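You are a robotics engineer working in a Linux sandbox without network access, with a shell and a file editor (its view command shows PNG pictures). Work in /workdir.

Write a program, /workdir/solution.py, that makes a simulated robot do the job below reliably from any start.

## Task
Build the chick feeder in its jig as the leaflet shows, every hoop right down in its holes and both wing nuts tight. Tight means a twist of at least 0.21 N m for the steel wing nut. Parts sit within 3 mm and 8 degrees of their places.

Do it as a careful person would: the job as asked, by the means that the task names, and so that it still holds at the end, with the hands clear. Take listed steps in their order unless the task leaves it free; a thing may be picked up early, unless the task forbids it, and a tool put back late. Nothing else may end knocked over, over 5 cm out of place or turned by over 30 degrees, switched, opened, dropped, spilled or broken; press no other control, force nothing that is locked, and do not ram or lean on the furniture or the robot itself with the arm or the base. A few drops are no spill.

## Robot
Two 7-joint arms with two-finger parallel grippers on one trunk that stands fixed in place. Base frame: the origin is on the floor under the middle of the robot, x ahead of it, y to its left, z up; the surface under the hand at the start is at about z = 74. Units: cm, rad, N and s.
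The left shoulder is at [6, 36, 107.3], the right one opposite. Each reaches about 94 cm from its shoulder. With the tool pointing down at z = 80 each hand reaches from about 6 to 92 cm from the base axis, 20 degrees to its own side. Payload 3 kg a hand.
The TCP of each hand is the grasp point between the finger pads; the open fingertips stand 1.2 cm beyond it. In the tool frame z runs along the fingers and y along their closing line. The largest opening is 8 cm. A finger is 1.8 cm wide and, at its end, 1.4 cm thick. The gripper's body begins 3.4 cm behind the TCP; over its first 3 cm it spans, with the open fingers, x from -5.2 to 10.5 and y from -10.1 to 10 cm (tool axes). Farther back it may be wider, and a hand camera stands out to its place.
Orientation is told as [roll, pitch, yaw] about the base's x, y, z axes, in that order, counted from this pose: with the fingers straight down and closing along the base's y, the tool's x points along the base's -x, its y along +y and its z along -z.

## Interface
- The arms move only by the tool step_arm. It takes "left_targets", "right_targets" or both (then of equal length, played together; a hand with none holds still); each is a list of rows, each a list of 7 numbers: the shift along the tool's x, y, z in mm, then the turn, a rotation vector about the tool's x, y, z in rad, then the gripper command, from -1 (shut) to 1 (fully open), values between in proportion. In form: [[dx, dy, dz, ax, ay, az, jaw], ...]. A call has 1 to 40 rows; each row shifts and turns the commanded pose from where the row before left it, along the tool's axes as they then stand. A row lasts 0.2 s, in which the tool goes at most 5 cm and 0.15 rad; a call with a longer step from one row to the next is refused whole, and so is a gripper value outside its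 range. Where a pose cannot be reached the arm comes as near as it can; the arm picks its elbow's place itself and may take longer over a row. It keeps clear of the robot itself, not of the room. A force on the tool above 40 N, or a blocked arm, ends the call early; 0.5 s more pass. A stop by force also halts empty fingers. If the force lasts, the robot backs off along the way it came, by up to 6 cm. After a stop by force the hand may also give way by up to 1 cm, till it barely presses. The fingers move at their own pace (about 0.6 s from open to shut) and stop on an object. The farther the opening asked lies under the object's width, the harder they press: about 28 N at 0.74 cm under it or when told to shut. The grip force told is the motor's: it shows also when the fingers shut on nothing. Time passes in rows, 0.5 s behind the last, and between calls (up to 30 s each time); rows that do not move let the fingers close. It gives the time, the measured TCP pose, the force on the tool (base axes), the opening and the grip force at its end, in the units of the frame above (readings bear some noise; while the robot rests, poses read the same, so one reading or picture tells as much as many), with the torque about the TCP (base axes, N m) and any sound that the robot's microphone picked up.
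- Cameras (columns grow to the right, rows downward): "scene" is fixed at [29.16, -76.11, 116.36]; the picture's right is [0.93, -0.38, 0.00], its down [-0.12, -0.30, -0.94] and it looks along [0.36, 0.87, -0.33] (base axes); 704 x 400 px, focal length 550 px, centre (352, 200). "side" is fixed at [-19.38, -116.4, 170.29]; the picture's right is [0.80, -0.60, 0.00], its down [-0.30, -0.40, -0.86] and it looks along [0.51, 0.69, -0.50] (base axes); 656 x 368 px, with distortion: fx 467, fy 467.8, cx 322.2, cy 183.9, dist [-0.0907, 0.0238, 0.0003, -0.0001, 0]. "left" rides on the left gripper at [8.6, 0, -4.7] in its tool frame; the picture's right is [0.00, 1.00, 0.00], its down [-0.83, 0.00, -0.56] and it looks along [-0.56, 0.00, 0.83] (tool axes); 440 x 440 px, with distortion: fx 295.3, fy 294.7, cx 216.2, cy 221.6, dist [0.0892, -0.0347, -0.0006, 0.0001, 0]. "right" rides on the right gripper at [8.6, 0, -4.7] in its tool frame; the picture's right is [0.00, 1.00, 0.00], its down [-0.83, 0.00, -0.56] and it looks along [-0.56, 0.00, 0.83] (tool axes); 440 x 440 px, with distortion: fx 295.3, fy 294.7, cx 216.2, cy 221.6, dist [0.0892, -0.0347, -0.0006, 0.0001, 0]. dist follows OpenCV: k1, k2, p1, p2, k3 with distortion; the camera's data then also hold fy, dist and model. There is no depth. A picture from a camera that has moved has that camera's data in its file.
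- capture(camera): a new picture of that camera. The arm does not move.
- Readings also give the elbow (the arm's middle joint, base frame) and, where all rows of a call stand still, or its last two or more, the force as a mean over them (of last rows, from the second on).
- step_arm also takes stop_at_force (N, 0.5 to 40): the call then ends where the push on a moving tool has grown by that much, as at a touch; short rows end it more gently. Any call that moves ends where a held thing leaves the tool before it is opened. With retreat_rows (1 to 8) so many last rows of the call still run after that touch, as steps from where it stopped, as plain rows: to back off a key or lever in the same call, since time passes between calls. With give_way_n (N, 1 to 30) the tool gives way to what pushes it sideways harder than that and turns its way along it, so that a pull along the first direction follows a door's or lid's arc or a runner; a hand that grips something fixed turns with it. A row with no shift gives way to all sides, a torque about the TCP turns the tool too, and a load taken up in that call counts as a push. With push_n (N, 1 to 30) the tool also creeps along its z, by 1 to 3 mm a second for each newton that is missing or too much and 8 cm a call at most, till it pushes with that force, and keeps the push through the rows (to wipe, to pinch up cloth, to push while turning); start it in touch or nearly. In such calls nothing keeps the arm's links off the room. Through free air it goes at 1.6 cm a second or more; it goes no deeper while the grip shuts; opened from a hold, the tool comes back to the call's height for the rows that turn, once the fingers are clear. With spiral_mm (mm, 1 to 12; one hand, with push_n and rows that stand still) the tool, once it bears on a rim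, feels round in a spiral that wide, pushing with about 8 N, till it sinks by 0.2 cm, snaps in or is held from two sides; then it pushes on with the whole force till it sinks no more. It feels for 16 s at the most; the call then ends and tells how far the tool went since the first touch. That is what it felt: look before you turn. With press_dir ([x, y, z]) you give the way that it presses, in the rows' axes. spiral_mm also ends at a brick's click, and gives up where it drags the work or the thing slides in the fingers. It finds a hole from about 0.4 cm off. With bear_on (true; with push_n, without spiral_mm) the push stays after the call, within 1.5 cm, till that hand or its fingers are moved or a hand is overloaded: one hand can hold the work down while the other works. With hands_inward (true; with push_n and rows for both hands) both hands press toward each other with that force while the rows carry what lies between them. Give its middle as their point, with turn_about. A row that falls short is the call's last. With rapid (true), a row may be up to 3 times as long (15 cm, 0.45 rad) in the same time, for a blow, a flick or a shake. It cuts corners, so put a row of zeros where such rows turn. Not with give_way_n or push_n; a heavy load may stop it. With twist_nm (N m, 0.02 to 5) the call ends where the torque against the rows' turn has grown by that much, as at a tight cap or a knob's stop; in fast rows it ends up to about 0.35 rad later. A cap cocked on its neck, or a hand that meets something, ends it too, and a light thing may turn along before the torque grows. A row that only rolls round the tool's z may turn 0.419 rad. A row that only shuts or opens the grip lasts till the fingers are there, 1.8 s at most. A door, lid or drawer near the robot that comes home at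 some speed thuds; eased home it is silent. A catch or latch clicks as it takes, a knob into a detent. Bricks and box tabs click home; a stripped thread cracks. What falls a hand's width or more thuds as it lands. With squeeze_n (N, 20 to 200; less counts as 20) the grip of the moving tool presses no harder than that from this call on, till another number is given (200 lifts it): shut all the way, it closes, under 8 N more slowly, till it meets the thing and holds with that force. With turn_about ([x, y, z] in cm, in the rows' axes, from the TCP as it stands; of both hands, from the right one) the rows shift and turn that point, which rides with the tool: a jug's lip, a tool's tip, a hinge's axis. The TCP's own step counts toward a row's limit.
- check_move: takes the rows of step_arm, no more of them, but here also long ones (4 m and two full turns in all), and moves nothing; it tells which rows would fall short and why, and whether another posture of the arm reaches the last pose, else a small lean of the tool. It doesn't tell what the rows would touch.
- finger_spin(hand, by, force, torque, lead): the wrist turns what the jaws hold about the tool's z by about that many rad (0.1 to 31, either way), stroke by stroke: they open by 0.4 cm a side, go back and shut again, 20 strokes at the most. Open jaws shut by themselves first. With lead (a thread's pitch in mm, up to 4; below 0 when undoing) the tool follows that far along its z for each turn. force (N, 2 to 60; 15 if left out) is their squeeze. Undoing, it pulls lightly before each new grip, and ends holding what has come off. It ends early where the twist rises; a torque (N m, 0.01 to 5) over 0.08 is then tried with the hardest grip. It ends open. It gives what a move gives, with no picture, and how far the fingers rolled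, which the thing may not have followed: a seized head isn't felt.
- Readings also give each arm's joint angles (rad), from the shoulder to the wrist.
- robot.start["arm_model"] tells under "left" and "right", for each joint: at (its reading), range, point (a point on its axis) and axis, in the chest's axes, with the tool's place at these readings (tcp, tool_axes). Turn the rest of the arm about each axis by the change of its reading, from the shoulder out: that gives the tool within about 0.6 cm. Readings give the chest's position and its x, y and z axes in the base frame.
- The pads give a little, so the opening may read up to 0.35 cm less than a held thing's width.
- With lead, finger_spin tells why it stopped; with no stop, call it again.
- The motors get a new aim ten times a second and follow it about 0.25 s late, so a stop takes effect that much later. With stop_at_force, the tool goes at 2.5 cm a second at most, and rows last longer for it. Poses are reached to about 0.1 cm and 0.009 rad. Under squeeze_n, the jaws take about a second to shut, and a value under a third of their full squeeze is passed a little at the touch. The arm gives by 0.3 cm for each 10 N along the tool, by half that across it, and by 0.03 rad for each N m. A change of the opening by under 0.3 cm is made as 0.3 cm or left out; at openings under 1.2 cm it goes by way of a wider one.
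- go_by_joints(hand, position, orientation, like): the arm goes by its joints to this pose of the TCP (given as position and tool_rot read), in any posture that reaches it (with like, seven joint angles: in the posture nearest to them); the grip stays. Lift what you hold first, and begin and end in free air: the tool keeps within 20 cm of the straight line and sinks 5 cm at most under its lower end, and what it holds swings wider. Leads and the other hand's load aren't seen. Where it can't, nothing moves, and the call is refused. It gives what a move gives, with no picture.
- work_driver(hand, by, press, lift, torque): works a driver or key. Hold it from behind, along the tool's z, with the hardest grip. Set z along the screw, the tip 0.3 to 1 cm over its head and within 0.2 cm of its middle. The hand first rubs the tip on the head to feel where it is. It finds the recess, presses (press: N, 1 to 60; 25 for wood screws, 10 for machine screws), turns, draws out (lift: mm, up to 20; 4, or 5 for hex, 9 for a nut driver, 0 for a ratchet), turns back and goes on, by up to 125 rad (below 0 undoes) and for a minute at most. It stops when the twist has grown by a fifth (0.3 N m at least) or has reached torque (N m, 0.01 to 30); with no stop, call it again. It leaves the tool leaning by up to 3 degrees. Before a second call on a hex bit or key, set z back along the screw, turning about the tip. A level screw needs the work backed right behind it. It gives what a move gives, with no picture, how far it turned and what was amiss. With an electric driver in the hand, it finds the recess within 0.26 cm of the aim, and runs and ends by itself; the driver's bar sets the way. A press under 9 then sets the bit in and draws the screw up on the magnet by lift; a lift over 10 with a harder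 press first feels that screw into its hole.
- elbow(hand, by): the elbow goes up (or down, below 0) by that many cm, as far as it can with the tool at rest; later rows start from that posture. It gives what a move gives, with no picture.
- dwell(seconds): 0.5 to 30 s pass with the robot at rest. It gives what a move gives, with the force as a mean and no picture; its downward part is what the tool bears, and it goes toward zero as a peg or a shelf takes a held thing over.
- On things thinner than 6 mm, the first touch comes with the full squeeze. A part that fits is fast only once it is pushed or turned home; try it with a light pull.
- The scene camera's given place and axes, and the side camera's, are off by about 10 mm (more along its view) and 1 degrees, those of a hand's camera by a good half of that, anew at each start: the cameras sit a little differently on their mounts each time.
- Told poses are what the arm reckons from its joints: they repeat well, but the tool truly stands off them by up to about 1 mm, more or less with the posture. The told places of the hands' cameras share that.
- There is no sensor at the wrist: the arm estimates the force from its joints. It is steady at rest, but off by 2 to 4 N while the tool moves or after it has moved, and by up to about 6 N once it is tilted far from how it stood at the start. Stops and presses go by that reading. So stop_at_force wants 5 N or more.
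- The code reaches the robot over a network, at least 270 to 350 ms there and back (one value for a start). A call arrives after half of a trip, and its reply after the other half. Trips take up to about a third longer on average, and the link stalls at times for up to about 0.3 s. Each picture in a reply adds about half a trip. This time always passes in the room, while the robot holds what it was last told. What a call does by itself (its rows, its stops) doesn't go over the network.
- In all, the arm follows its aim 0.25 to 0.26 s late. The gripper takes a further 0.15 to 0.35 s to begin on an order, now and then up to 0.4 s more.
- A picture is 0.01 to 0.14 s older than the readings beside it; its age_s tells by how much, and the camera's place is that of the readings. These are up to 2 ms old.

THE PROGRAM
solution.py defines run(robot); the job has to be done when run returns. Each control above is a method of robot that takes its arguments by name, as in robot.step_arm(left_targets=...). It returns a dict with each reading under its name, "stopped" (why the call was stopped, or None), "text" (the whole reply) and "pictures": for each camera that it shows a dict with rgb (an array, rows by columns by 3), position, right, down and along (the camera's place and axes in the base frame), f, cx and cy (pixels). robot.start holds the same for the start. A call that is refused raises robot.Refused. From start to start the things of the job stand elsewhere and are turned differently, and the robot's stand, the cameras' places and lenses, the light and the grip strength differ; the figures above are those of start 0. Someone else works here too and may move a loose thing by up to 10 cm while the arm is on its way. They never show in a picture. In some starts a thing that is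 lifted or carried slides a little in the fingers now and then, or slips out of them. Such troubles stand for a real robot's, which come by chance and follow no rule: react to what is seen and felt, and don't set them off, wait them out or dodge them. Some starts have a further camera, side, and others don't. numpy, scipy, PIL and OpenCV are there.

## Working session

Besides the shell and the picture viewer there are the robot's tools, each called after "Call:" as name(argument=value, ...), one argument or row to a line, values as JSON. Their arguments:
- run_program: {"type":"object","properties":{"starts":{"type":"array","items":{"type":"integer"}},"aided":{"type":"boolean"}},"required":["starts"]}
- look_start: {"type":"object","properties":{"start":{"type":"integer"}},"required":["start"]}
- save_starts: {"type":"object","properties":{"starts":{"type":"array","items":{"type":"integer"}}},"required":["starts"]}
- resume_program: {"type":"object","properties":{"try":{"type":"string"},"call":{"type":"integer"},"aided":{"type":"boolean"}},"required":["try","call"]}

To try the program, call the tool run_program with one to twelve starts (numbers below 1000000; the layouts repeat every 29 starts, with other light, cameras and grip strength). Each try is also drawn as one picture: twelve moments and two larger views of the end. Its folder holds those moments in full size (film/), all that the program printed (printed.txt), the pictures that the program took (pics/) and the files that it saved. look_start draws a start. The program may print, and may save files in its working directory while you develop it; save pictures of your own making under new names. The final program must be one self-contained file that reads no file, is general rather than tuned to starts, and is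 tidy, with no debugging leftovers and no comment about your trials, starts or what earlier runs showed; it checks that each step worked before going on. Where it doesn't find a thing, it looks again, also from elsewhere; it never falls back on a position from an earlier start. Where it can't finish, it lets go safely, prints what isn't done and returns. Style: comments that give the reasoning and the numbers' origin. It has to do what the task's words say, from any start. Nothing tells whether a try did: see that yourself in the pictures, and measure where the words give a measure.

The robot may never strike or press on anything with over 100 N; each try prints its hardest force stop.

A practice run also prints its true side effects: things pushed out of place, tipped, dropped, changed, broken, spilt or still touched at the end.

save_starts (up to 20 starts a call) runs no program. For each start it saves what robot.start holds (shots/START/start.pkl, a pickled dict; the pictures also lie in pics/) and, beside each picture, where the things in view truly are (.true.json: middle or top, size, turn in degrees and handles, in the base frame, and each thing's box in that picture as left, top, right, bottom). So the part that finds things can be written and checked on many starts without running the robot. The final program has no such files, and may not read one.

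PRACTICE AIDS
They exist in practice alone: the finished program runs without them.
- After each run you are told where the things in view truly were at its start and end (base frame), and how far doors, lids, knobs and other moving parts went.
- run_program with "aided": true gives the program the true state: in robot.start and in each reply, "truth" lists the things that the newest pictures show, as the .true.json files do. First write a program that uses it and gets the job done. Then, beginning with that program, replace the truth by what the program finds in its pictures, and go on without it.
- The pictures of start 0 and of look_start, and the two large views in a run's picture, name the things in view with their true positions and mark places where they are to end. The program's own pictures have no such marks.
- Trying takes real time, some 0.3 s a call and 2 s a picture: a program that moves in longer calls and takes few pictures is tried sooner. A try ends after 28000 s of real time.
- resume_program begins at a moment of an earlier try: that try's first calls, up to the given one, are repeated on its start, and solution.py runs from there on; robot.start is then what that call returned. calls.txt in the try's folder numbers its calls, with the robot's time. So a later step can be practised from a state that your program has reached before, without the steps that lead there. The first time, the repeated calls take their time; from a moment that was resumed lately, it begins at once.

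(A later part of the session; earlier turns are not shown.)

View /workdir/dev/o.png

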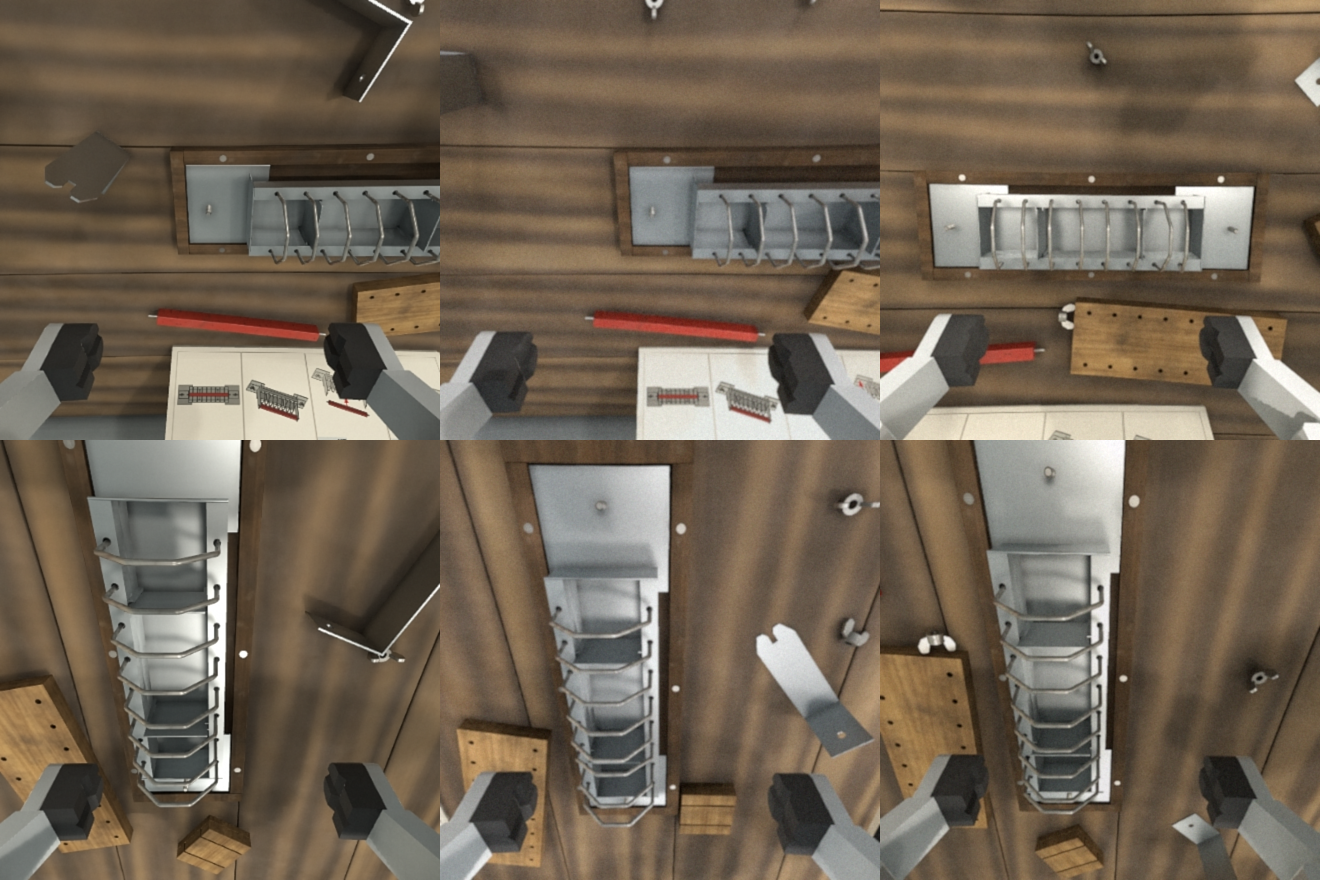

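```bash
cd /workdir && ls src dev && wc -l src/*.py && cat src/57_lost.py
```

```text
dev:
a.png
b.png
build.sh
cal5.py
cam.py
e1.py
e10.py
e11.py
e12.py
e13.py
e14.py
e15.py
e16.py
e17.py
e18.py
e19.py
e2.py
e20.py
e21.py
e22.py
e23.py
e24.py
e25.py
e26.py
e27.py
e3.py
e4.py
e5.py
e6.py
e7.py
e8.py
e9.py
ed.py
final_v1.py
harness.py
lean.py
lib0.py
lint.py
m0.png
m1.png
m10.pkl
meas.py
mont.py
n.sh
nd.py
o.png
o0.txt
o1.txt
oh.py
p1.py
p2.py
p3.py
p4.py
p5.py
par.sh
plannuts.py
q.py
r.sh
shape.py
show.py
showlog.py
slips.py
sol.py
sol_old.py
st.py
state.py
sv.py
t.py
t1.py
t10.py
t11.py
t12.py
t13.py
t14.py
t15.py
t16.py
t17.py
t18.py
t19.py
t2.py
t20.py
t21.py
t22.py
t23.py
t3.py
t30.py
t31.py
t32.py
t33.py
t4.py
t5.py
t6.py
t7.py
t8.py
t9.py
tl.py
truth.py
u.py
x5.npy

src:
10_base.py
20_view.py
25_edges.py
30_hand.py
35_parts.py
40_trough.py
50_bench.py
55_search.py
57_lost.py
60_handle.py
70_nuts.py
75_recover.py
90_run.py
   120 src/10_base.py
   131 src/20_view.py
   144 src/25_edges.py
   180 src/30_hand.py
   146 src/35_parts.py
   129 src/40_trough.py
   142 src/50_bench.py
   228 src/55_search.py
   161 src/57_lost.py
   562 src/60_handle.py
   279 src/70_nuts.py
   188 src/75_recover.py
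   128 src/90_run.py
  2538 total

# ------------------------------------------------ finding a thing that has fallen

def without_known(bench, thing, view):
    """A copy of a picture in which the edges of all other known things are wiped out."""
    blockers, others = bench.blockers([thing]), bench.standing([thing])
    wiped = covered(view, [t for t in others if t.name == "leaflet"], 1).astype(np.uint8)
    for other in others:
        edges = Outline(other.part.outline, *(cuboid(low, high, 0.12) for _, low, high in other.part.solids(other.pose)))
        for pixel in edge_profiles(view, edges.placed(other.pose), 1, blockers)[1]:
            cv2.circle(wiped, tuple(np.round(pixel).astype(int)), 3, 1, -1)
    view = copy.copy(view)
    view.gradients = [g * (1 - wiped[..., None]) for g in view.gradients]
    return view


def straight_edges(view):
    """The unit rays [segment, end] to the ends of the straight edges in a picture."""
    found = []
    for image in (90 * view.bright, 150 * view.hue[..., 0]):
        lines = cv2.createLineSegmentDetector().detect(np.clip(image - np.median(image) + 128, 0, 255).astype(np.uint8))[0]
        found += [] if lines is None else list(lines.reshape(-1, 2, 2))
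    ends = np.reshape([line for line in found if norm(line[1] - line[0]) > 14 and view.shows(line.mean(0))], (-1, 2, 2))
    return view.rays(ends)


def edges_in_space(views, longest):
    """Pairs of ends of the straight edges that two pictures have in common."""
    found = []
    for (one, rays), (other, others) in itertools.combinations([(view.cam.p, straight_edges(view)) for view in views], 2):
        # Each edge spans a plane with its camera, and the other camera's rays are cut with that.
        normals, crossing = (unit(np.cross(r[:, 0], r[:, 1])) for r in (rays, others))
        i, j = np.nonzero(np.abs(normals @ crossing.T) < np.cos(np.radians(8)))
        cut = lambda eye, r, at, n: eye + r * ((n @ (at - eye))[:, None] / (r * n[:, None]).sum(2))[..., None]
        ends = np.concatenate([cut(one, rays[i], other, crossing[j]), cut(other, others[j], one, normals[i])], 1)
        along = (ends * unit(ends[:, 1] - ends[:, 0])[:, None]).sum(2)
        shared = np.minimum(along[:, 1], along[:, 2:].max(1)) - np.maximum(along[:, 0], along[:, 2:].min(1))
        length = np.ptp(along, axis=1)
        good = np.flatnonzero((shared > 0.4 * length) & (length > 0.3 * longest) & (length < longest + 1))
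        found.append(np.stack([ends[good, along[good].argmin(1)], ends[good, along[good].argmax(1)]], 1))
    return np.vstack(found)


def edge_score(views, points, along, faces=None):
    """How well each of many outlines [outline, point] lies on the pictures' edges, within about two pixels."""
    total = 0
    for view in views:
        pixels = view.project(points)
        way = view.project(points + 0.02 * along) - pixels
        direction = np.round(np.arctan2(way[..., 1], way[..., 0]) / np.pi * DIRECTIONS).astype(int) % DIRECTIONS
        shown = view.shows(pixels)
        u, v = np.moveaxis(np.round(pixels).astype(int) * shown[..., None], -1, 0)
        facing = np.ones_like(shown) if faces is None else (faces * (view.cam.p - points)[..., None, :]).sum(-1).max(-1) >= 0
        total = total + (view.edge_nearness[direction, v, u] * (shown & facing)).sum(-1) / facing.sum(-1)
    return total / len(views)


def best_placed(views, outline, axes, places, count, apart):
    """Of many poses, given by axes and places, those few that fit best and differ from one another."""
    rows = outline.rows[np.linspace(0, len(outline.rows) - 1, 70).astype(int), :12].reshape(-1, 4, 3)
    scores = [np.zeros(0)]
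    for first in range(0, len(axes), 4000):
        placed = np.einsum("nij,mkj->nmki", axes[first:first + 4000], rows, optimize=True)
        scores.append(edge_score(views, placed[:, :, 0] + places[first:first + 4000, None], placed[:, :, 1], placed[:, :, 2:]))
    scores, best = np.concatenate(scores), []
    for i in np.argsort(-scores)[:60 * count]:
        pose = Pose(places[i], axes[i])
        if len(best) < count and all(cKDTree(other(outline.points)).query(pose(rows[:, 0]))[0].mean() > apart for other in best):
            best.append(pose)
    return best


def along_edges(segments, spine):
    """Axes and places of all the poses in which a part's straight edge (two ends) covers one of some segments."""
    frame = lambda way: Rotation.align_vectors([way], [X])[0].as_matrix()
    rolls, length = np.array([turn(X, roll) for roll in range(0, 360, 8)]), norm(spine[1] - spine[0])
    axes, places = [np.zeros((0, 3, 3))], [np.zeros((0, 3))]
    for start, end in [*segments, *segments[:, ::-1]]:
        spare, way = length - norm(end - start), unit(end - start)
        for back in np.arange(min(spare, 0), max(spare, 0) + 0.2, 0.4) if spare > -1 else ():
            axes.append(frame(way) @ rolls @ frame(spine[1] - spine[0]).T)
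            places.append(start - back * way - axes[-1] @ spine[0])
    return np.vstack(axes), np.vstack(places)


# For each kind, straight edges of which at least one shows however it lies; those that its symmetry repeats are left out.
SPINES = {"partition": [[[-2.7, 0, 0], [2.7, 0, 0]], [[2.7, 0, 0], [2.7, 0, -PARTITION_HEIGHT]]],
          "bracket": [[[UPRIGHT, y, 0], end] for y in (-2, 2) for end in ([UPRIGHT, y, 11], [1.83, y, 0])],
          "bar": [[[-12, BAR_HALF, BAR_HALF], [12, BAR_HALF, BAR_HALF]]]}


def fit_freely(bench, thing, views, wiped, guess):
    """(merit, pose) for a thing that may lie any way near a guess, in some pictures and their wiped copies."""
    part, blockers = thing.part, bench.blockers([thing])
    boxes, middle = (lambda pose: part.solids(pose) + blockers), Pose(part.centre)
    pose, _ = fit_outline(wiped, part.outline, lambda v: (guess @ middle).nudged(v) @ middle.inv(),
                          np.array([0.4, 0.4, 0.4, 0.1, 0.1, 0.1]), (6, 4, 3, 2, 1.5), boxes)
    # Edges that a known thing could explain count half; and the colour tells it from the seams between the planks.
    share, count = support(views + wiped, part.outline.placed(pose), boxes(pose))
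    colour = np.mean([view.sample(view.material("red" if part is BAR else "steel"), pose(part.cloud)[None]) for view in views])
    return share * min(count / (0.5 * len(views) * len(part.outline.points)), 1) + 0.15 * min(float(colour), 0), pose


def seek(bench, thing, views, near, reach, likely):
    """Pairs (merit, pose), the best first, for a thing that lies anyhow within some cm of a place, or in a likely pose."""
    wiped = [without_known(bench, thing, view) for view in views]
    guesses = [pose for pose in likely if norm((pose(thing.part.centre) - near)[:2]) < reach]
    if thing.name in SPINES and len(views) > 1:
        spines, chosen = np.array(SPINES[thing.name], float), []
        segments = edges_in_space(views, norm(spines[:, 1] - spines[:, 0]).max())
        heights = segments[..., 2] - bench.height
        segments = segments[(heights.min(1) > -0.4) & (heights.max(1) < 22) & (norm((segments.mean(1) - near)[:, :2]) < reach)]
        ways = segments[:, 1] - segments[:, 0]
        points = np.linspace(segments[:, 0], segments[:, 1], 16, axis=1)
        merit = edge_score(wiped, points, unit(ways)[:, None]) * norm(ways) ** 0.5
        for segment in segments[np.argsort(-merit)]:
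            if len(chosen) < 60 and all(norm(segment[::k] - other).max() > 0.5 for other in chosen for k in (1, -1)):
                chosen.append(segment)
        axes, places = map(np.vstack, zip(*(along_edges(np.reshape(chosen, (-1, 2, 3)), spine) for spine in spines)))
        above = (axes[:, 2] @ thing.part.cloud[::7].T).min(1) + places[:, 2] > bench.height - 0.6
        guesses += best_placed(wiped, thing.part.outline, axes[above], places[above], 16, 0.4)
    fits = []
    for _ in range(3):                   # the best one may have caught on the wrong edges, so it is shaken twice
        fits = sorted(fits + [fit_freely(bench, thing, views, wiped, guess) for guess in guesses], key=lambda fit: -fit[0])
        guesses = [pose.shifted(k * way) for _, pose in fits[:1] for way in pose.R.T for k in (-0.8, 0.8)]
    note(f"seek {[(round(fit[0], 2), *np.round(fit[1](thing.part.centre)).astype(int).tolist()) for fit in fits[:4]]}")
    return fits


# Axes all round, a sixteenth of a turn apart, for a part that is the same after half a turn about its z.
TUMBLED = [turn(Z, yaw) @ turn(X, tilt) @ turn(Z, spin) for tilt in np.linspace(0, 180, 9) for spin in np.arange(0, 180, 22.5)
           for yaw in np.linspace(0, 360, max(round(16 * np.sin(np.radians(tilt))), 1), endpoint=False)]


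def comb(bench, thing, views, middle, reach, step=0.15):
    """The best (merit, pose) for a small thing that lies anyhow within a reach (x, y, z) of a place."""
    part, blockers, wiped = thing.part, bench.blockers([thing]), [without_known(bench, thing, view) for view in views]
    outline, centre = part.outline.where(np.flatnonzero(part.outline.radius == 0)[::2]), part.centre
    cells, rim = np.ceil(np.divide(reach, step)).astype(int), int(norm(outline.points - centre).max() / step) + 1
    grid = middle + step * (np.moveaxis(np.indices(2 * (cells + rim) + 1), 0, -1) - cells - rim)
    # Each picture's edges are spread through space once; a pose's score is then a sum of shifted blocks.
    spaces = []
    for view in wiped:
        pixels = view.project(grid)
        shown = view.shows(pixels) & ~hidden(grid.reshape(-1, 3), view.cam.p, blockers).reshape(grid.shape[:3])
        u, v = np.moveaxis(np.round(pixels).astype(int) * shown[..., None], -1, 0)
        spaces.append(np.ascontiguousarray(np.int16(100 * view.edge_nearness)[:, v, u] * shown))
    found = []
    for axes in TUMBLED:
        pose = Pose(middle - axes @ centre, axes)
        placed, total, count = outline.placed(pose), np.zeros(2 * cells + 1, np.int16), 20
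        for view, space in zip(views, spaces):
            index, _, normal, _, _ = edge_profiles(view, placed, 1, part.solids(pose))
            directions = np.round(np.arctan2(normal[:, 0], -normal[:, 1]) / np.pi * DIRECTIONS).astype(int) % DIRECTIONS
            for direction, corner in zip(directions, np.round((placed.points[index] - middle) / step).astype(int) + rim):
                total += space[(direction, *map(slice, corner, corner + total.shape))]
            count += len(index)
        found.append((total.max() / count, pose.shifted(step * (np.unravel_index(total.argmax(), total.shape) - cells))))
    fits = [fit_freely(bench, thing, views, wiped, guess) for _, guess in sorted(found, key=lambda match: -match[0])[:12]]
    note(f"comb {max(f[0] for f in found):.0f} {[round(fit[0], 2) for fit in fits]}")
    return max(fits, key=lambda fit: fit[0])
```

```bash
cd /workdir && cat src/75_recover.py
```

```text
# ------------------------------------------------------------ after a mishap

def nut_places(bench, near):
    """Pairs (part, pose) for a lost nut, the likeliest first: on the bench near a place, on the feeder, anywhere."""
    def spots(views, area, count):
        return ((NUT_SPOT, pose) for pose in itertools.islice(iter(lambda: recognise(bench, views, "nut", area), None), count))

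    yield from spots(*look_around(bench, near, 18), 2)
    nut = Thing("nut", NUT, None)
    for place in sorted(bench.trough.pose([[x, 0, FLOOR + 0.7] for x in (-STUD, -8, 0, 8, STUD)]), key=lambda p: norm(p - near)):
        if norm((place - near)[:2]) < 30:
            views = close_looks(bench, nearest_hand(bench, place), nut, place, 3, 19)
            merit, pose = comb(bench, nut, views, place, (7, 4.5, 1.2))
            if merit > 0.6:
                yield NUT, pose
    for views in surveys(bench):
        yield from spots(views, WORK_AREA, 3)


def find_nut(bench, near):
    """Adds a lost nut to the bench again.  False if it is not to be found."""
    found, wrong = False, []
    for part, pose in nut_places(bench, near):
        nut = bench.add("nut", part, pose)
        found = study_nut(bench, nut) is not None
        if found:
            break
        wrong.append(nut)                # it stays for now, so that the search passes over it
    bench.things = [t for t in bench.things if t not in wrong]
    return found


def resting_on(part, R):
    """A part with some axes that rests on the level z = 0, with its middle over the origin."""
    return Pose(-R @ part.centre - ((part.cloud - part.centre) @ R[2]).min() * Z, R)


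def all_round(points, closing):
    """Grips on some points of a part, from all sides, with the jaws closing along one of its axes."""
    axes = Rotation.align_vectors([closing], [Y])[0].as_matrix()
    turns = [axes @ turn(Y, angle) @ turn(Z, flip) for angle in range(0, 360, 10) for flip in (0, 180)]
    return [(0, Pose(point - R @ PAD, R).inv()) for point in points for R in turns]


# How a fallen thing may be taken, and the ways in which it can rest, in the order of the regrips that they still need.
FALLEN = {
    "bracket": ([Handling(all_round([[UPRIGHT, y, z] for y in (-1.3, 1.3) for z in (3, 5.5, 8, 9.8)], X)
                          + all_round([[x, y, 0.1] for x in (-1.5, 0.9) for y in (-1.2, 1.2)], Z), 2.6, (0.04, 0.45)),
                 Handling(all_round([[UPRIGHT, 0, z] for z in (3, 5.5, 8, 9.8)]
                                    + [[x, 0, 0.1] for x in (-1.5, 0.9)], Y), 6.0, (3.6, 4.3))],
                [[np.eye(3)], [turn(X, 90), turn(X, -90)], [turn(Y, -90), turn(Y, 116)]]),
    "bar": ([Handling([grip for closing, up in ((Y, Z), (Z, Y))
                       for grip in all_round([x * X + k * 0.3 * up for x in (-6, -2, 2, 6) for k in (-1, 1)], closing)],
                      3.4, (1.3, 2.5))],
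            [[turn(X, roll) for roll in range(0, 360, 90)]])}


def regrips_needed(bench, thing):
    """Its rank among the ways to rest; one more than the last if it leans, or if a bar is not on the bench."""
    ranks = FALLEN[thing.name][1]
    raised = thing.name == "bar" and thing.middle[2] > bench.height + BAR_HALF + 0.4
    return next((rank for rank, rests in enumerate(ranks)
                 if not raised and any(R[2] @ thing.pose.R[2] > np.cos(np.radians(8)) for R in rests)), len(ranks))


def onward(handlings, rest, better):
    """A dozen of the grips with which a hand, by leaning over, can turn a thing from one rest into one of some better ones."""
    def suits(hold, pose, opening):
        tool = pose @ hold.inv()
        return tool.R[2, 2] < -0.48 and abs(tool.R[2, 1]) < 0.1 and raised(pose, hold, opening).p[2] < pose.p[2] + 0.15

    def suitable(handling):
        return [(cost, hold) for cost, hold in handling.grips
                if suits(hold, rest, handling.opening) and any(suits(hold, other, handling.opening) for other in better)]

    handling = max(handlings, key=lambda handling: len(suitable(handling)))
    found = suitable(handling)
    return Handling(found[::len(found) // 24 * 2 + 1], handling.opening, handling.width)


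def regrip(bench, thing):
    """Brings a fallen thing to a better rest, or else to another spot: to where the next step is easiest."""
    handlings, ranks = FALLEN[thing.name]
    targets, better = [], []
    for rank, axes in enumerate(ranks[:regrips_needed(bench, thing) + 1]):
        rests = [resting_on(thing.part, R) for R in axes]
        for rest in rests:
            next_step = onward(handlings, rest, better) if better else HANDLING[thing.name]
            spots = [(cost + 10 * rank, spot @ rest) for cost, spot in free_spots(bench, thing, rest, next_step, bench.hands, 7)]
            targets += [(cost, pose) for cost, pose in spots
                        if norm(pose.p - thing.pose.p) > 4 or angle_between(pose.R, thing.pose.R) > 20][:80]
        better += rests
    targets.sort(key=lambda target: target[0])
    choices = [(plan(bench, [thing], handling, targets), handling) for handling in handlings]
    choice, handling = min(choices, key=lambda found: found[0][0] if found[0] else np.inf)
    if choice is None:
        raise Trouble(f"no hand can get at the fallen {thing.name}")
    note(f"regrip {choice[1].side} {choice[0]:.1f} rank {regrips_needed(bench, thing)} open {handling.opening} at {np.round(choice[3].inv()(PAD), 1)} z {np.round((thing.pose @ choice[3].inv()).R[:, 2], 2)} -> {np.round((choice[4] @ choice[3].inv()).R[:, 2], 2)} {np.round(choice[4].p)} {np.round(choice[4].R[2], 1)}")
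    relocate(bench, choice, handling, targets)


def find_fallen(bench, thing):
    """Finds a thing that may lie anyhow near where it was last, and notes its pose.  False if it does not."""
    last, likely = thing.middle, [thing.pose] + [bench.trough.pose @ seats[0] for seats in SEATS.get(thing.name, ())]
    thing.pose, best, tried = None, (0.48, None), []
    # A bracket may bounce some 25 cm.  It reaches a merit of 0.7 and more; the trough's own edges lend it up to 0.62.
    for near in last + np.array([0 * X, 20 * X, -20 * X, 22 * Y, -22 * Y] if thing.name == "bracket" else [0 * X]):
        views, area = look_around(bench, near, 25)
        guesses = [pose for _, pose in seek(bench, thing, views, near, 28 if not tried else 14, likely)]
        if thing.name in LOOKS:
            guesses.insert(0, recognise(bench, views, thing.name, area))
        most = len(tried) + (2 if tried else 4)
        for guess in filter(None, guesses):
            middle = guess(thing.part.centre)
            if best[0] < 0.7 and len(tried) < most and all(norm(middle - other) > 4 for other in tried):
                thing.pose = guess
                tried.append(middle)
                distance = 19 if thing.name in ("partition", "hoop") else 24
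                close = close_looks(bench, nearest_hand(bench, middle), thing, middle, 3, distance)
                best = max([best] + seek(bench, thing, close, middle, 8, [guess] + likely)[:1], key=lambda fit: fit[0])
                thing.pose = None
        if best[0] >= 0.68:
            break
    # Of the poses that look the same, the one that is nearest to upright.
    same = {"partition": [Pose([0, 0, -PARTITION_HEIGHT], turn(X, 180))],
            "bar": [Pose([0, 0, 0], turn(X, roll)) for roll in (90, 180, 270)]}.get(thing.name, [])
    thing.pose = best[1] and max([best[1]] + [best[1] @ other for other in same], key=lambda pose: pose.R[2, 2])
    note(f"fallen {thing.name} {best[0]:.2f} {thing.pose and (np.round(thing.middle, 1), np.round(thing.pose.R[2], 2))} {[(t['centre'], t['yaw'], t['tilt']) for h in bench.hands for t in truths(h, thing.name) if thing.pose and norm(t['centre'] - thing.middle) < 4][:1]}")
    return thing.pose is not None


def find_again(bench, thing):
    """Forgets where a thing was and looks for it, near there and else everywhere; if it has fallen over, sets it up."""
    if thing.holder or thing.name in STOCK:
        holder, count = thing.holder or thing, sum(t.name == thing.name for t in bench.things)
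        bench.things = [t for t in bench.things if holder not in (t, t.holder)]
        views, area = look_around(bench, holder.pose.p, 14)
        if not identify(bench, views, holder.name, area) and survey(bench, [holder.name]):
            raise Trouble(f"the {holder.name} is not to be found")
        if sum(t.name == thing.name for t in bench.things) >= count:
            return
        thing = bench.add(thing.name, thing.part, thing.pose)
    if thing.name == "nut":
        bench.things.remove(thing)
        found = find_nut(bench, thing.middle)
    else:
        for _ in range(6):
            found = find_fallen(bench, thing)
            if not found or thing.name not in FALLEN or not regrips_needed(bench, thing):
                break
            try:
                regrip(bench, thing)
            except Mishap as mishap:
                print(f"{mishap}: looking again")
        if not found:
            bench.things.remove(thing)
            found = thing.name in LOOKS and not survey(bench, [thing.name])
    if not found:
        raise Trouble(f"the {thing.name} is not to be found")


def loose(bench, kind, but=()):
    """The things of a kind that are not built in yet, from left to right.  If none is known, one is looked for."""
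    for _ in range(2):
        things = [t for t in bench.things if t.name == kind and t.seat is None and t not in but]
        if things:
            return sorted(things, key=lambda t: -t.pose.p[1])
        holders = [t for t in bench.things if t.name in STOCK and STOCK[t.name][0] == kind]
        if holders:
            find_again(bench, holders[0])
        else:
            survey(bench, [next((holder for holder in STOCK if STOCK[holder][0] == kind), kind)])
    raise Trouble(f"there is no {kind} left to be seen")


def persist(bench, step, tries=8):
    """Does a step; after a mishap it finds the thing anew and starts the step over."""
    for _ in range(tries):
        mark(bench, "step")
        try:
            return step()
        except Mishap as mishap:
            print(f"{mishap}: looking again")
            note(f"MISHAP {mishap}")
            find_again(bench, mishap.thing)
    raise Trouble(f"a step went wrong {tries} times")
```

```bash
cd /workdir && cat src/60_handle.py | sed -n 1,330p
```

```text
# ------------------------------------------------- picking up and putting in

PAD = np.array([0, 0, 0.3])              # the middle of the pads, in the tool frame


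def grip_at(point, yaw, pitch, cost=0.0, rest=Pose([0, 0, 0])):
    """A pair (cost, hold): a part's pose in the tool frame with the pads on one of its points.

    The point and the hand's angles are given in a level frame, in which the part has the pose `rest`.
    """
    R = down(yaw, pitch)
    return cost + abs(pitch) / 8, Pose(point - R @ PAD, R).inv() @ rest


def grips(points, yaws, pitches):
    return [grip_at(np.array(point), yaw, pitch) for point, yaw, pitch in itertools.product(points, yaws, pitches)]


def pad_height(pitch):
    """How low the pads' middle may go over a level: their corners, 0.9 cm out and on, keep 1.5 mm off it."""
    return 0.15 + 0.9 * (np.cos(np.radians(pitch)) + abs(np.sin(np.radians(pitch))))


# Where to feel for a seat, around the place that the pictures give, in steps of its play; x is toward the camera.
ALL_AROUND = (np.zeros(3),) * 2 + (*(0.09 * heading(60 * i) for i in range(6)), *(0.18 * heading(45 * i) for i in range(8)))


def in_line(*steps):
    return tuple(step * X + aside * Y for aside in (0, 0.08, -0.08) for step in steps)


@dataclass
class Handling:
    grips: list
    opening: float                       # of the jaws as they come and go
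    width: tuple                         # the least and most that the jaws read when shut on it
    entry: float = 0.0                   # height over its seat at which it first meets the trough
    watched: bool = False                # seen edge-on by its own hand, so the other one has to look too
    lead: tuple = (0, 0, 2.0)            # from where it comes to the entry, in its own axes
    grounded: bool = False               # so low that the fingertips have to touch the bench
    level_view: bool = False             # seen from the side alone while held, so only its height can be measured
    search: tuple = ALL_AROUND


NUT_PITCH = -25                          # at the studs: the box on the hand's back then clears the bracket
HANDLING = {
    "partition": Handling(grips([[0, 0, -2.0]], (0, 180), (0, 8, -8, 16, -16)), 1.8, (0.04, 0.4), -FLOOR, True),
    # A hoop is taken at a bend: on its straight top it would swing between the pads.
    "hoop": Handling(grips([[x, 0, -0.55] for x in (-1.4, 1.4)], (0, 180), (0, 8, -8, 16, -16, 24, -24)),
                     1.4, (0.04, 0.55), 1.38, True),
    # The upright passes the trough's end wall by only 1 mm, so it comes down further out.
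    "bracket": Handling(grips([[UPRIGHT, 0, SLOT_BOTTOM - 1.4]], (90, -90), [0])
                        + [grip_at(np.array([UPRIGHT, 0, SLOT_BOTTOM - 1]), yaw, pitch, 1.5)
                           for yaw in (90, -90) for pitch in (10, -10, 20, -20)],
                        4.0, (0.04, 0.45), STUD_TOP - END_PLATE, lead=(0.6, 0, 3.0)),
    # By its wing tips, which leaves its whole face in the camera's view.
    "nut": Handling(grips([[0, 0, 1.55]], (90, -90), [NUT_PITCH]), 4.2, (2.6, 3.3), 0.95, level_view=True,
                    search=in_line(0, 0.11, -0.11, 0.22, -0.22, 0.33, -0.33)),
    # Off its middle, toward the camera's side, the bar's near end stays in the picture.  It has 2.5 mm of play
    # lengthwise; if it has to catch on a fork, then better at that end, where the hand feels it.
    "bar": Handling([grip_at(np.array([k * x, 0, pad_height(pitch) + 0.05 - BAR_HALF]), yaw, pitch, x / 3)
                     for yaw, k in ((0, -1), (180, 1)) for x in (4.5, 6, 7.5, 9) for pitch in (0, 8, -8)],
                    3.0, (1.3, 1.95), BRACKET_HEIGHT - SLOT_BOTTOM + 0.65, True, search=in_line(0.06, 0.22, -0.12, 0.38)),
}


def either_way(pose):
    return [pose, pose.turned(Z, 180, pose.p)]


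# For each place on the trough, from left to right, the poses in which a thing sits there equally well.
SEATS = {"partition": [either_way(flat([x, 0, FLOOR + PARTITION_HEIGHT], 90)) for x in (GUIDE, -GUIDE)],
         "hoop": [either_way(flat([x, 0, HOOP_DROP - HANDLING["hoop"].entry], 90)) for x in HOLES[::-2, 0]],
         "bracket": [[flat([STUD, 0, END_PLATE], 0)], [flat([-STUD, 0, END_PLATE], 180)]],
         "nut": [either_way(flat([x, 0, STUD_TOP - HANDLING["nut"].entry], 90)) for x in (STUD, -STUD)]}


def way_out(tool):
    """The steepest way between the open jaws, scaled to rise by 1 cm."""
    way = Z - tool.R[2, 1] * tool.R[:, 1]
    return way / way[2]


def effort(bench, hand, tool, opening, cloud):
    """How hard it is for a hand to come down to a pose; infinite if it cannot."""
    if tool.R[2, 2] > -0.42 or abs(tool.R[2, 1]) > 0.72:   # pitched by over 65 degrees, or rolled by over 46
        return np.inf
    slack = min(hand.slack(tool), hand.slack(tool.shifted(7 * Z)))
    if slack < 0.7:
        return np.inf
    room = bench.room(hand, [tool.shifted(rise * way_out(tool)) for rise in (0, 2, 5)], opening, cloud)
    if room < -0.35:
        return np.inf
    # With its camera toward the robot a hand turns least; and its wrist should not lean out over other people's things.
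    return (want(slack, 4, 0.5) + want(room, 1, 3) + abs(wrap(hand.split(tool)[0])) / 150
            + want(max(46, abs(tool.p[1])), abs(tool(-25 * Z)[1]), 0.1))


def ease(bench, pose, handling, hands, cloud):
    """The least effort with which one of some hands could take a thing at some pose."""
    return min((effort(bench, hand, pose @ hold.inv(), handling.opening, cloud) for hand in hands for _, hold in handling.grips),
               default=np.inf)


def plan(bench, things, handling, targets, hands=None, touching=False):
    """The easiest (cost, hand, thing, hold, target) that takes one of some things to one of some (cost, pose), or None."""
    cloud, starts, best = bench.cloud(things if touching else ()), [], None
    for hand, thing, (cost, hold) in itertools.product(hands or bench.hands, things, handling.grips):
        tool = thing.pose @ hold.inv()
        cost += effort(bench, hand, tool, handling.opening, cloud) + norm(tool.p - SHOULDER[hand.side]) / 100
        if cost < np.inf:
            starts.append((cost, hand, thing, hold))
    for cost, hand, thing, hold in sorted(starts, key=lambda start: start[0]):
        cloud = bench.cloud([thing])
        for extra, target in targets:
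            if best is None or cost + extra < best[0]:
                total = cost + extra + effort(bench, hand, target @ hold.inv(), handling.opening, cloud)
                if total < (best[0] if best else np.inf):
                    best = total, hand, thing, hold, target
    return best


def plan_seating(bench, things, seats, hands=None):
    """The easiest (hand, thing, hold, seat) that takes one of some things to one of some seats on the trough, or None."""
    choice = plan(bench, things, HANDLING[things[0].name], [(0, bench.trough.pose @ seat) for seat in seats], hands)
    note(f"plan {things[0].name} {choice and (choice[1].side, round(choice[0], 1), np.round(choice[2].pose.p, 1))}")
    return choice and (*choice[1:4], bench.trough.pose.inv() @ choice[4])


def on_feeder(bench, place):
    return (np.abs(bench.trough.pose.inv()(place)) < np.abs(TROUGH.cloud).max(0))[:2].all()


def refit(bench, thing, views):
    """A standing thing's pose in close pictures, near the one it is thought to have; or None."""
    blockers, guess = bench.blockers([thing]), thing.pose
    boxes = lambda pose: thing.part.solids(pose) + blockers
    if thing.name == "hoop":
        # The rack's heading, seen from afar, leaves its outer hoops open by up to 1 cm lengthwise.
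        guesses = [leaning(guess @ Pose(slide * X), lean) for slide in (0, 0.4, -0.4, 0.8, -0.8) for lean in range(-14, 15, 2)]
        guess = max(guesses, key=lambda pose: support(views, HOOP.outline.placed(pose), blockers, 3)[0])
    # Hoops and partitions lean in their slots; a nut turns about its axis even when it lies.
    lean, spin = {"hoop": (2, 0.01), "partition": (2, 0.01), "nut": (0.01, 6)}.get(thing.name, (0.01, 0.01))
    place = lambda v: sliding(guess)(v).nudged(np.radians([0, 0, 0, v[3], 0, v[4]])).shifted(v[5] * Z)
    pose, overall = fit_outline(views, thing.part.outline, place, np.array([0.3, 0.3, 2, lean, spin, 0.03]), (9, 5, 3, 2), boxes)
    if thing.part is BAR and overall < 0.85:
        return None                      # shifted lengthwise, it still bears out most of its outline
    # The newest picture that shows enough of it tells whether it is still there.
    seen = [support([view], thing.part.outline.placed(pose), boxes(pose)) for view in views[::-1]]
    share, count = next((found for found in seen if found[1] >= 15), seen[0])
    note(f"refit {thing.name} {share:.2f} {count} moved {np.round(pose.p - thing.pose.p, 2)} {angle_between(pose.R, thing.pose.R):.1f}")
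    if thing.name == "nut" and on_feeder(bench, pose.p) and (share < 0.65 or count < 15):
        return thing.pose                # steel on steel, or behind a wall; the jaws will tell
    edge_on = thing.name == "bracket" and pose.R[2, 2] < 0.9
    return pose if share > (0.35 if edge_on else 0.5) and count >= 8 else None


def resight(bench, thing, views):
    pose = refit(bench, thing, views)
    if pose is None:
        raise Mishap(thing, "is not where it was")
    thing.pose = pose


def level_with(pose, like):
    """A pose's place and heading, but tilted like another."""
    return Pose(pose.p, turn(Z, Rotation.from_matrix(pose.R @ like.R.T).as_rotvec(degrees=True)[2]) @ like.R)


def between_hoops(bench, hand, hoop, hold, views):
    """Where the jaws can come down around a hoop in the rack, in which it and its neighbour may lean by 13 degrees."""
    near = [refit(bench, t, views) or t.pose for t in bench.things
            if t.holder is hoop.holder and t is not hoop and norm(t.pose.p - hoop.pose.p) < 5]
    cloud = np.vstack([pose(HOOP.cloud) for pose in [hoop.pose] + near])
    upright = leaning(hoop.pose, 0)
    tool = upright @ hold.inv()
    off = lambda pose: norm(pose(hold.p) - hoop.pose.p)
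    shifted = (tool.shifted(aside * tool.R[:, 1]) for aside in np.arange(-1.6, 1.65, 0.1))
    around = max((pose for pose in shifted if off(pose) < 0.6),
                 key=lambda pose: min(bench.room(hand, [pose], hand.jaw, cloud), 1.2) - 0.5 * off(pose), default=tool)
    if near and bench.room(hand, [around], hand.jaw, cloud) < 0:
        # Two that lean together leave no gap for a finger, so the edge of a fingertip tips this one the other way.
        away = tool.R[:, 1] * np.sign((upright.p - leaning(near[0], 0).p) @ tool.R[:, 1])
        pads = hoop.pose.p + 0.9 * away + pad_height(np.degrees(np.arccos(-tool.R[2, 2]))) * Z
        hand.jaw = 0.0
        drag(bench, hand, Pose(pads - tool.R @ PAD, tool.R), away * (0.6 + (upright.p - hoop.pose.p) @ away), 0.2)
        raise Mishap(hoop, "leaned against its neighbour")
    return around


def take(bench, hand, thing, hold, handling):
    """Looks at a thing once more and shuts the jaws on it."""
    hand.jaw, views = handling.opening, []
    tool = thing.pose @ hold.inv()
    out, cloud = way_out(tool), bench.cloud()
    above = tool.shifted((thing.top + 3.5 - tool.p[2]) * out)
    # A picture from the side gives what one along the jaws' plane cannot.
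    sides = [above.shifted(3 * Z + k * 6 * above.R[:, 1]) for k in (-1, 1)] + [above.shifted(5 * Z)]
    aside = max(sides, key=lambda pose: min(hand.slack(pose), bench.room(hand, [pose], hand.jaw, cloud), 1.5))
    for pose in (aside, above):
        bench.travel(hand, pose)
        views.append(hand.look())
    resight(bench, thing, views)
    upright = leaning(thing.pose, 0) if thing.name == "hoop" else level_with(thing.pose, tool @ hold)
    tool = upright @ hold.inv()
    around = between_hoops(bench, hand, thing, hold, views) if thing.name == "hoop" and thing.holder else tool
    if (hand.move(around.shifted((above.p[2] - around.p[2]) * out)) or hand.move(around.shifted(0.7 * out), 0.5, stop_at_force=10)
            or hand.settle(tool.shifted(0.2 * handling.grounded * Z), out)):
        hand.move(above)
        raise Mishap(thing, "could not be reached without touching something")
    try:
        if norm(around.p - tool.p) < 0.4:
            resight(bench, thing, views + [hand.look()])
        else:
            thing.pose = upright
        if handling.grounded:
            hand.press(tool.shifted(-0.35 * Z), 5, 0.05)
            note(f"ground {hand.pose.p[2] - tool.p[2]:.2f} {hand.force}")
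        hand.grip(0)
        note(f"grip {hand.opening}")
        if not handling.width[0] < hand.opening < handling.width[1]:
            raise Mishap(thing, "was not between the jaws")
    except Mishap:
        hand.grip(handling.opening)
        hand.move(above)
        raise
    # The pads centre and square it; along them it stays where it stood.
    off = hand.pose.inv()(thing.pose(hold.inv()(PAD))) - PAD
    hand.held, hand.hold = thing, hold.shifted(off * [1, 0, 1])


def pick(bench, hand, thing, hold, handling):
    take(bench, hand, thing, hold, handling)
    hand.move(hand.aim.shifted(2 * Z), 0.4)
    thing.holder = None


def let_go(hand, opening):
    """Opens the jaws, at first only a little so that they do not fling the thing over, and leaves upward."""
    thing, hand.held = hand.held, None
    thing.pose = hand.pose @ hand.hold
    hand.grip(hand.opening + 0.5)
    hand.grip(opening)
    hand.move(hand.aim.shifted((thing.top + 3 - hand.aim.p[2]) * way_out(hand.aim)), 0.6)


def raised(release, hold, opening):
    """A pose for letting go over the level z = 0, raised as far as the hand needs to clear that."""
    low, high, needed = hand_boxes(opening)
    corners = (release @ hold.inv())(box_corners(low, high))
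    return release.shifted(max((needed - corners[..., 2].min(1)).max(), 0) * Z)


def set_down(bench, hand, hold, targets, opening):
    """Puts the held thing on the bench, at the easiest of some (cost, pose) to which the arm finds a way."""
    cloud, level = bench.cloud(), (hand.trough.p[2] - RIM - bench.height + 0.15) * Z
    costs = [cost + effort(bench, hand, target @ hold.inv(), opening, cloud) for cost, target in targets]
    tools = [targets[i][1].shifted(level) @ hand.hold.inv() for i in np.argsort(costs)[:40] if costs[i] < np.inf]
    tool = next((tool for tool in tools if bench.can_travel(hand, tool.shifted(2.5 * Z))), None)
    note(f"set down {tools.index(tool) if tool else None} of {len(tools)}")
    if tool is None:
        raise Trouble(f"the {hand.side} hand finds no place for the {hand.held.name}")
    bench.travel(hand, tool.shifted(2.5 * Z))
    hand.move(tool.shifted(1.0 * Z))
    hand.press(tool, 6)                  # it lands early if it has slid down between the pads
    let_go(hand, opening)


def relocate(bench, choice, handling, targets):
    """Takes a thing as plan() has chosen, to one of the targets that it had to choose from."""
    _, hand, thing, hold, _ = choice
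    pick(bench, hand, thing, hold, handling)
    set_down(bench, hand, hold, targets, handling.opening)


def drag(bench, hand, tool, way, step):
    """Lays the fingertips on something, at a tool pose, and draws it along a way.  Returns False if nothing was there."""
    bench.travel(hand, tool.shifted(1.5 * Z))
    hand.move(tool.shifted(0.3 * Z), 0.4)
    touched = hand.press(tool.shifted(-0.35 * Z), 5, 0.05)
    note(f"drag {hand.side} {np.round(tool.p, 1)} {np.round(way, 2)} touch {bool(touched)} {hand.pose.p - tool.p} {hand.force}")
    if touched:
        hand.follow([hand.aim] * 3 + hand.line(hand.aim.shifted(way), step), push_n=6)
    note(f"    drawn {hand.pose.p - tool.p} {hand.force}")
    hand.move(hand.aim.shifted(1.5 * Z), 0.3)
    return touched


def draw_out(bench, bar):
    """Slides a bar that lies too near the leaflet or the feeder for the hand's wide body to where it can be taken."""
    cloud, targets = bench.cloud([bar]), []
    low = cKDTree(cloud[cloud[:, 2] < bar.top + 1])
    for way in itertools.product((0, -5, 5, -10, 10), np.arange(-10, 10.5, 1)):
        way = bar.pose.R[:, :2] @ way
        gaps = [low.query(bar.pose(BAR.cloud) + share * way)[0].min() for share in np.linspace(0, 1, 8)]
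        if min(gaps) >= min(gaps[0], 1.0):
            pose = bar.pose.shifted(way)
            targets.append((ease(bench, pose, HANDLING["bar"], bench.hands, cloud) + norm(way) / 4, pose))
    # Open jaws in line with it, a fingertip on either side of its middle, keep it from turning.
    handling = Handling([grip_at(np.array([x, 0, BAR_HALF + pad_height(pitch) - 0.15]), yaw, pitch, abs(x) / 2)
                         for x in (0, -3, 3) for yaw in (90, -90) for pitch in (0, 10, -10)], 8.0, ())
    choice = plan(bench, [bar], handling, [target for target in targets if target[0] < np.inf], touching=True)
    if choice is None:
        raise Trouble("no hand can get at the bar")
    _, hand, _, hold, target = choice
    hand.jaw = handling.opening
    resight(bench, bar, close_looks(bench, hand, bar, bar.pose.p, 1, 19))
    if not drag(bench, hand, bar.pose @ hold.inv(), target.p - bar.pose.p, 0.5):
        raise Mishap(bar, "was not under the fingers")
    bar.pose = target
    return True


def beside_feeder(bench, thing):
    return np.vstack([bench.cloud([thing]), bench.trough.pose(FEEDER.cloud)])


def free_spots(bench, thing, rest, handling, hands, otherwise=np.inf):
    """Pairs (cost, flat pose) on the near half of the bench where one of some hands could take a resting thing.

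    otherwise: the cost of a spot where they could not.
    """
    cloud, spots = beside_feeder(bench, thing), []
    size = norm(rest(thing.part.cloud)[:, :2]).max()
    for x, y in itertools.product((40, 45, 50, 58), range(-42, 43, 7)):
        space = norm(cloud[:, :2] - [x, y]).min() - size
        for yaw in range(0, 360, 45) if space > 3.3 else ():
            spot = flat([x, y, bench.height], yaw)
            cost = min(ease(bench, spot @ rest, handling, hands, cloud), otherwise)
```

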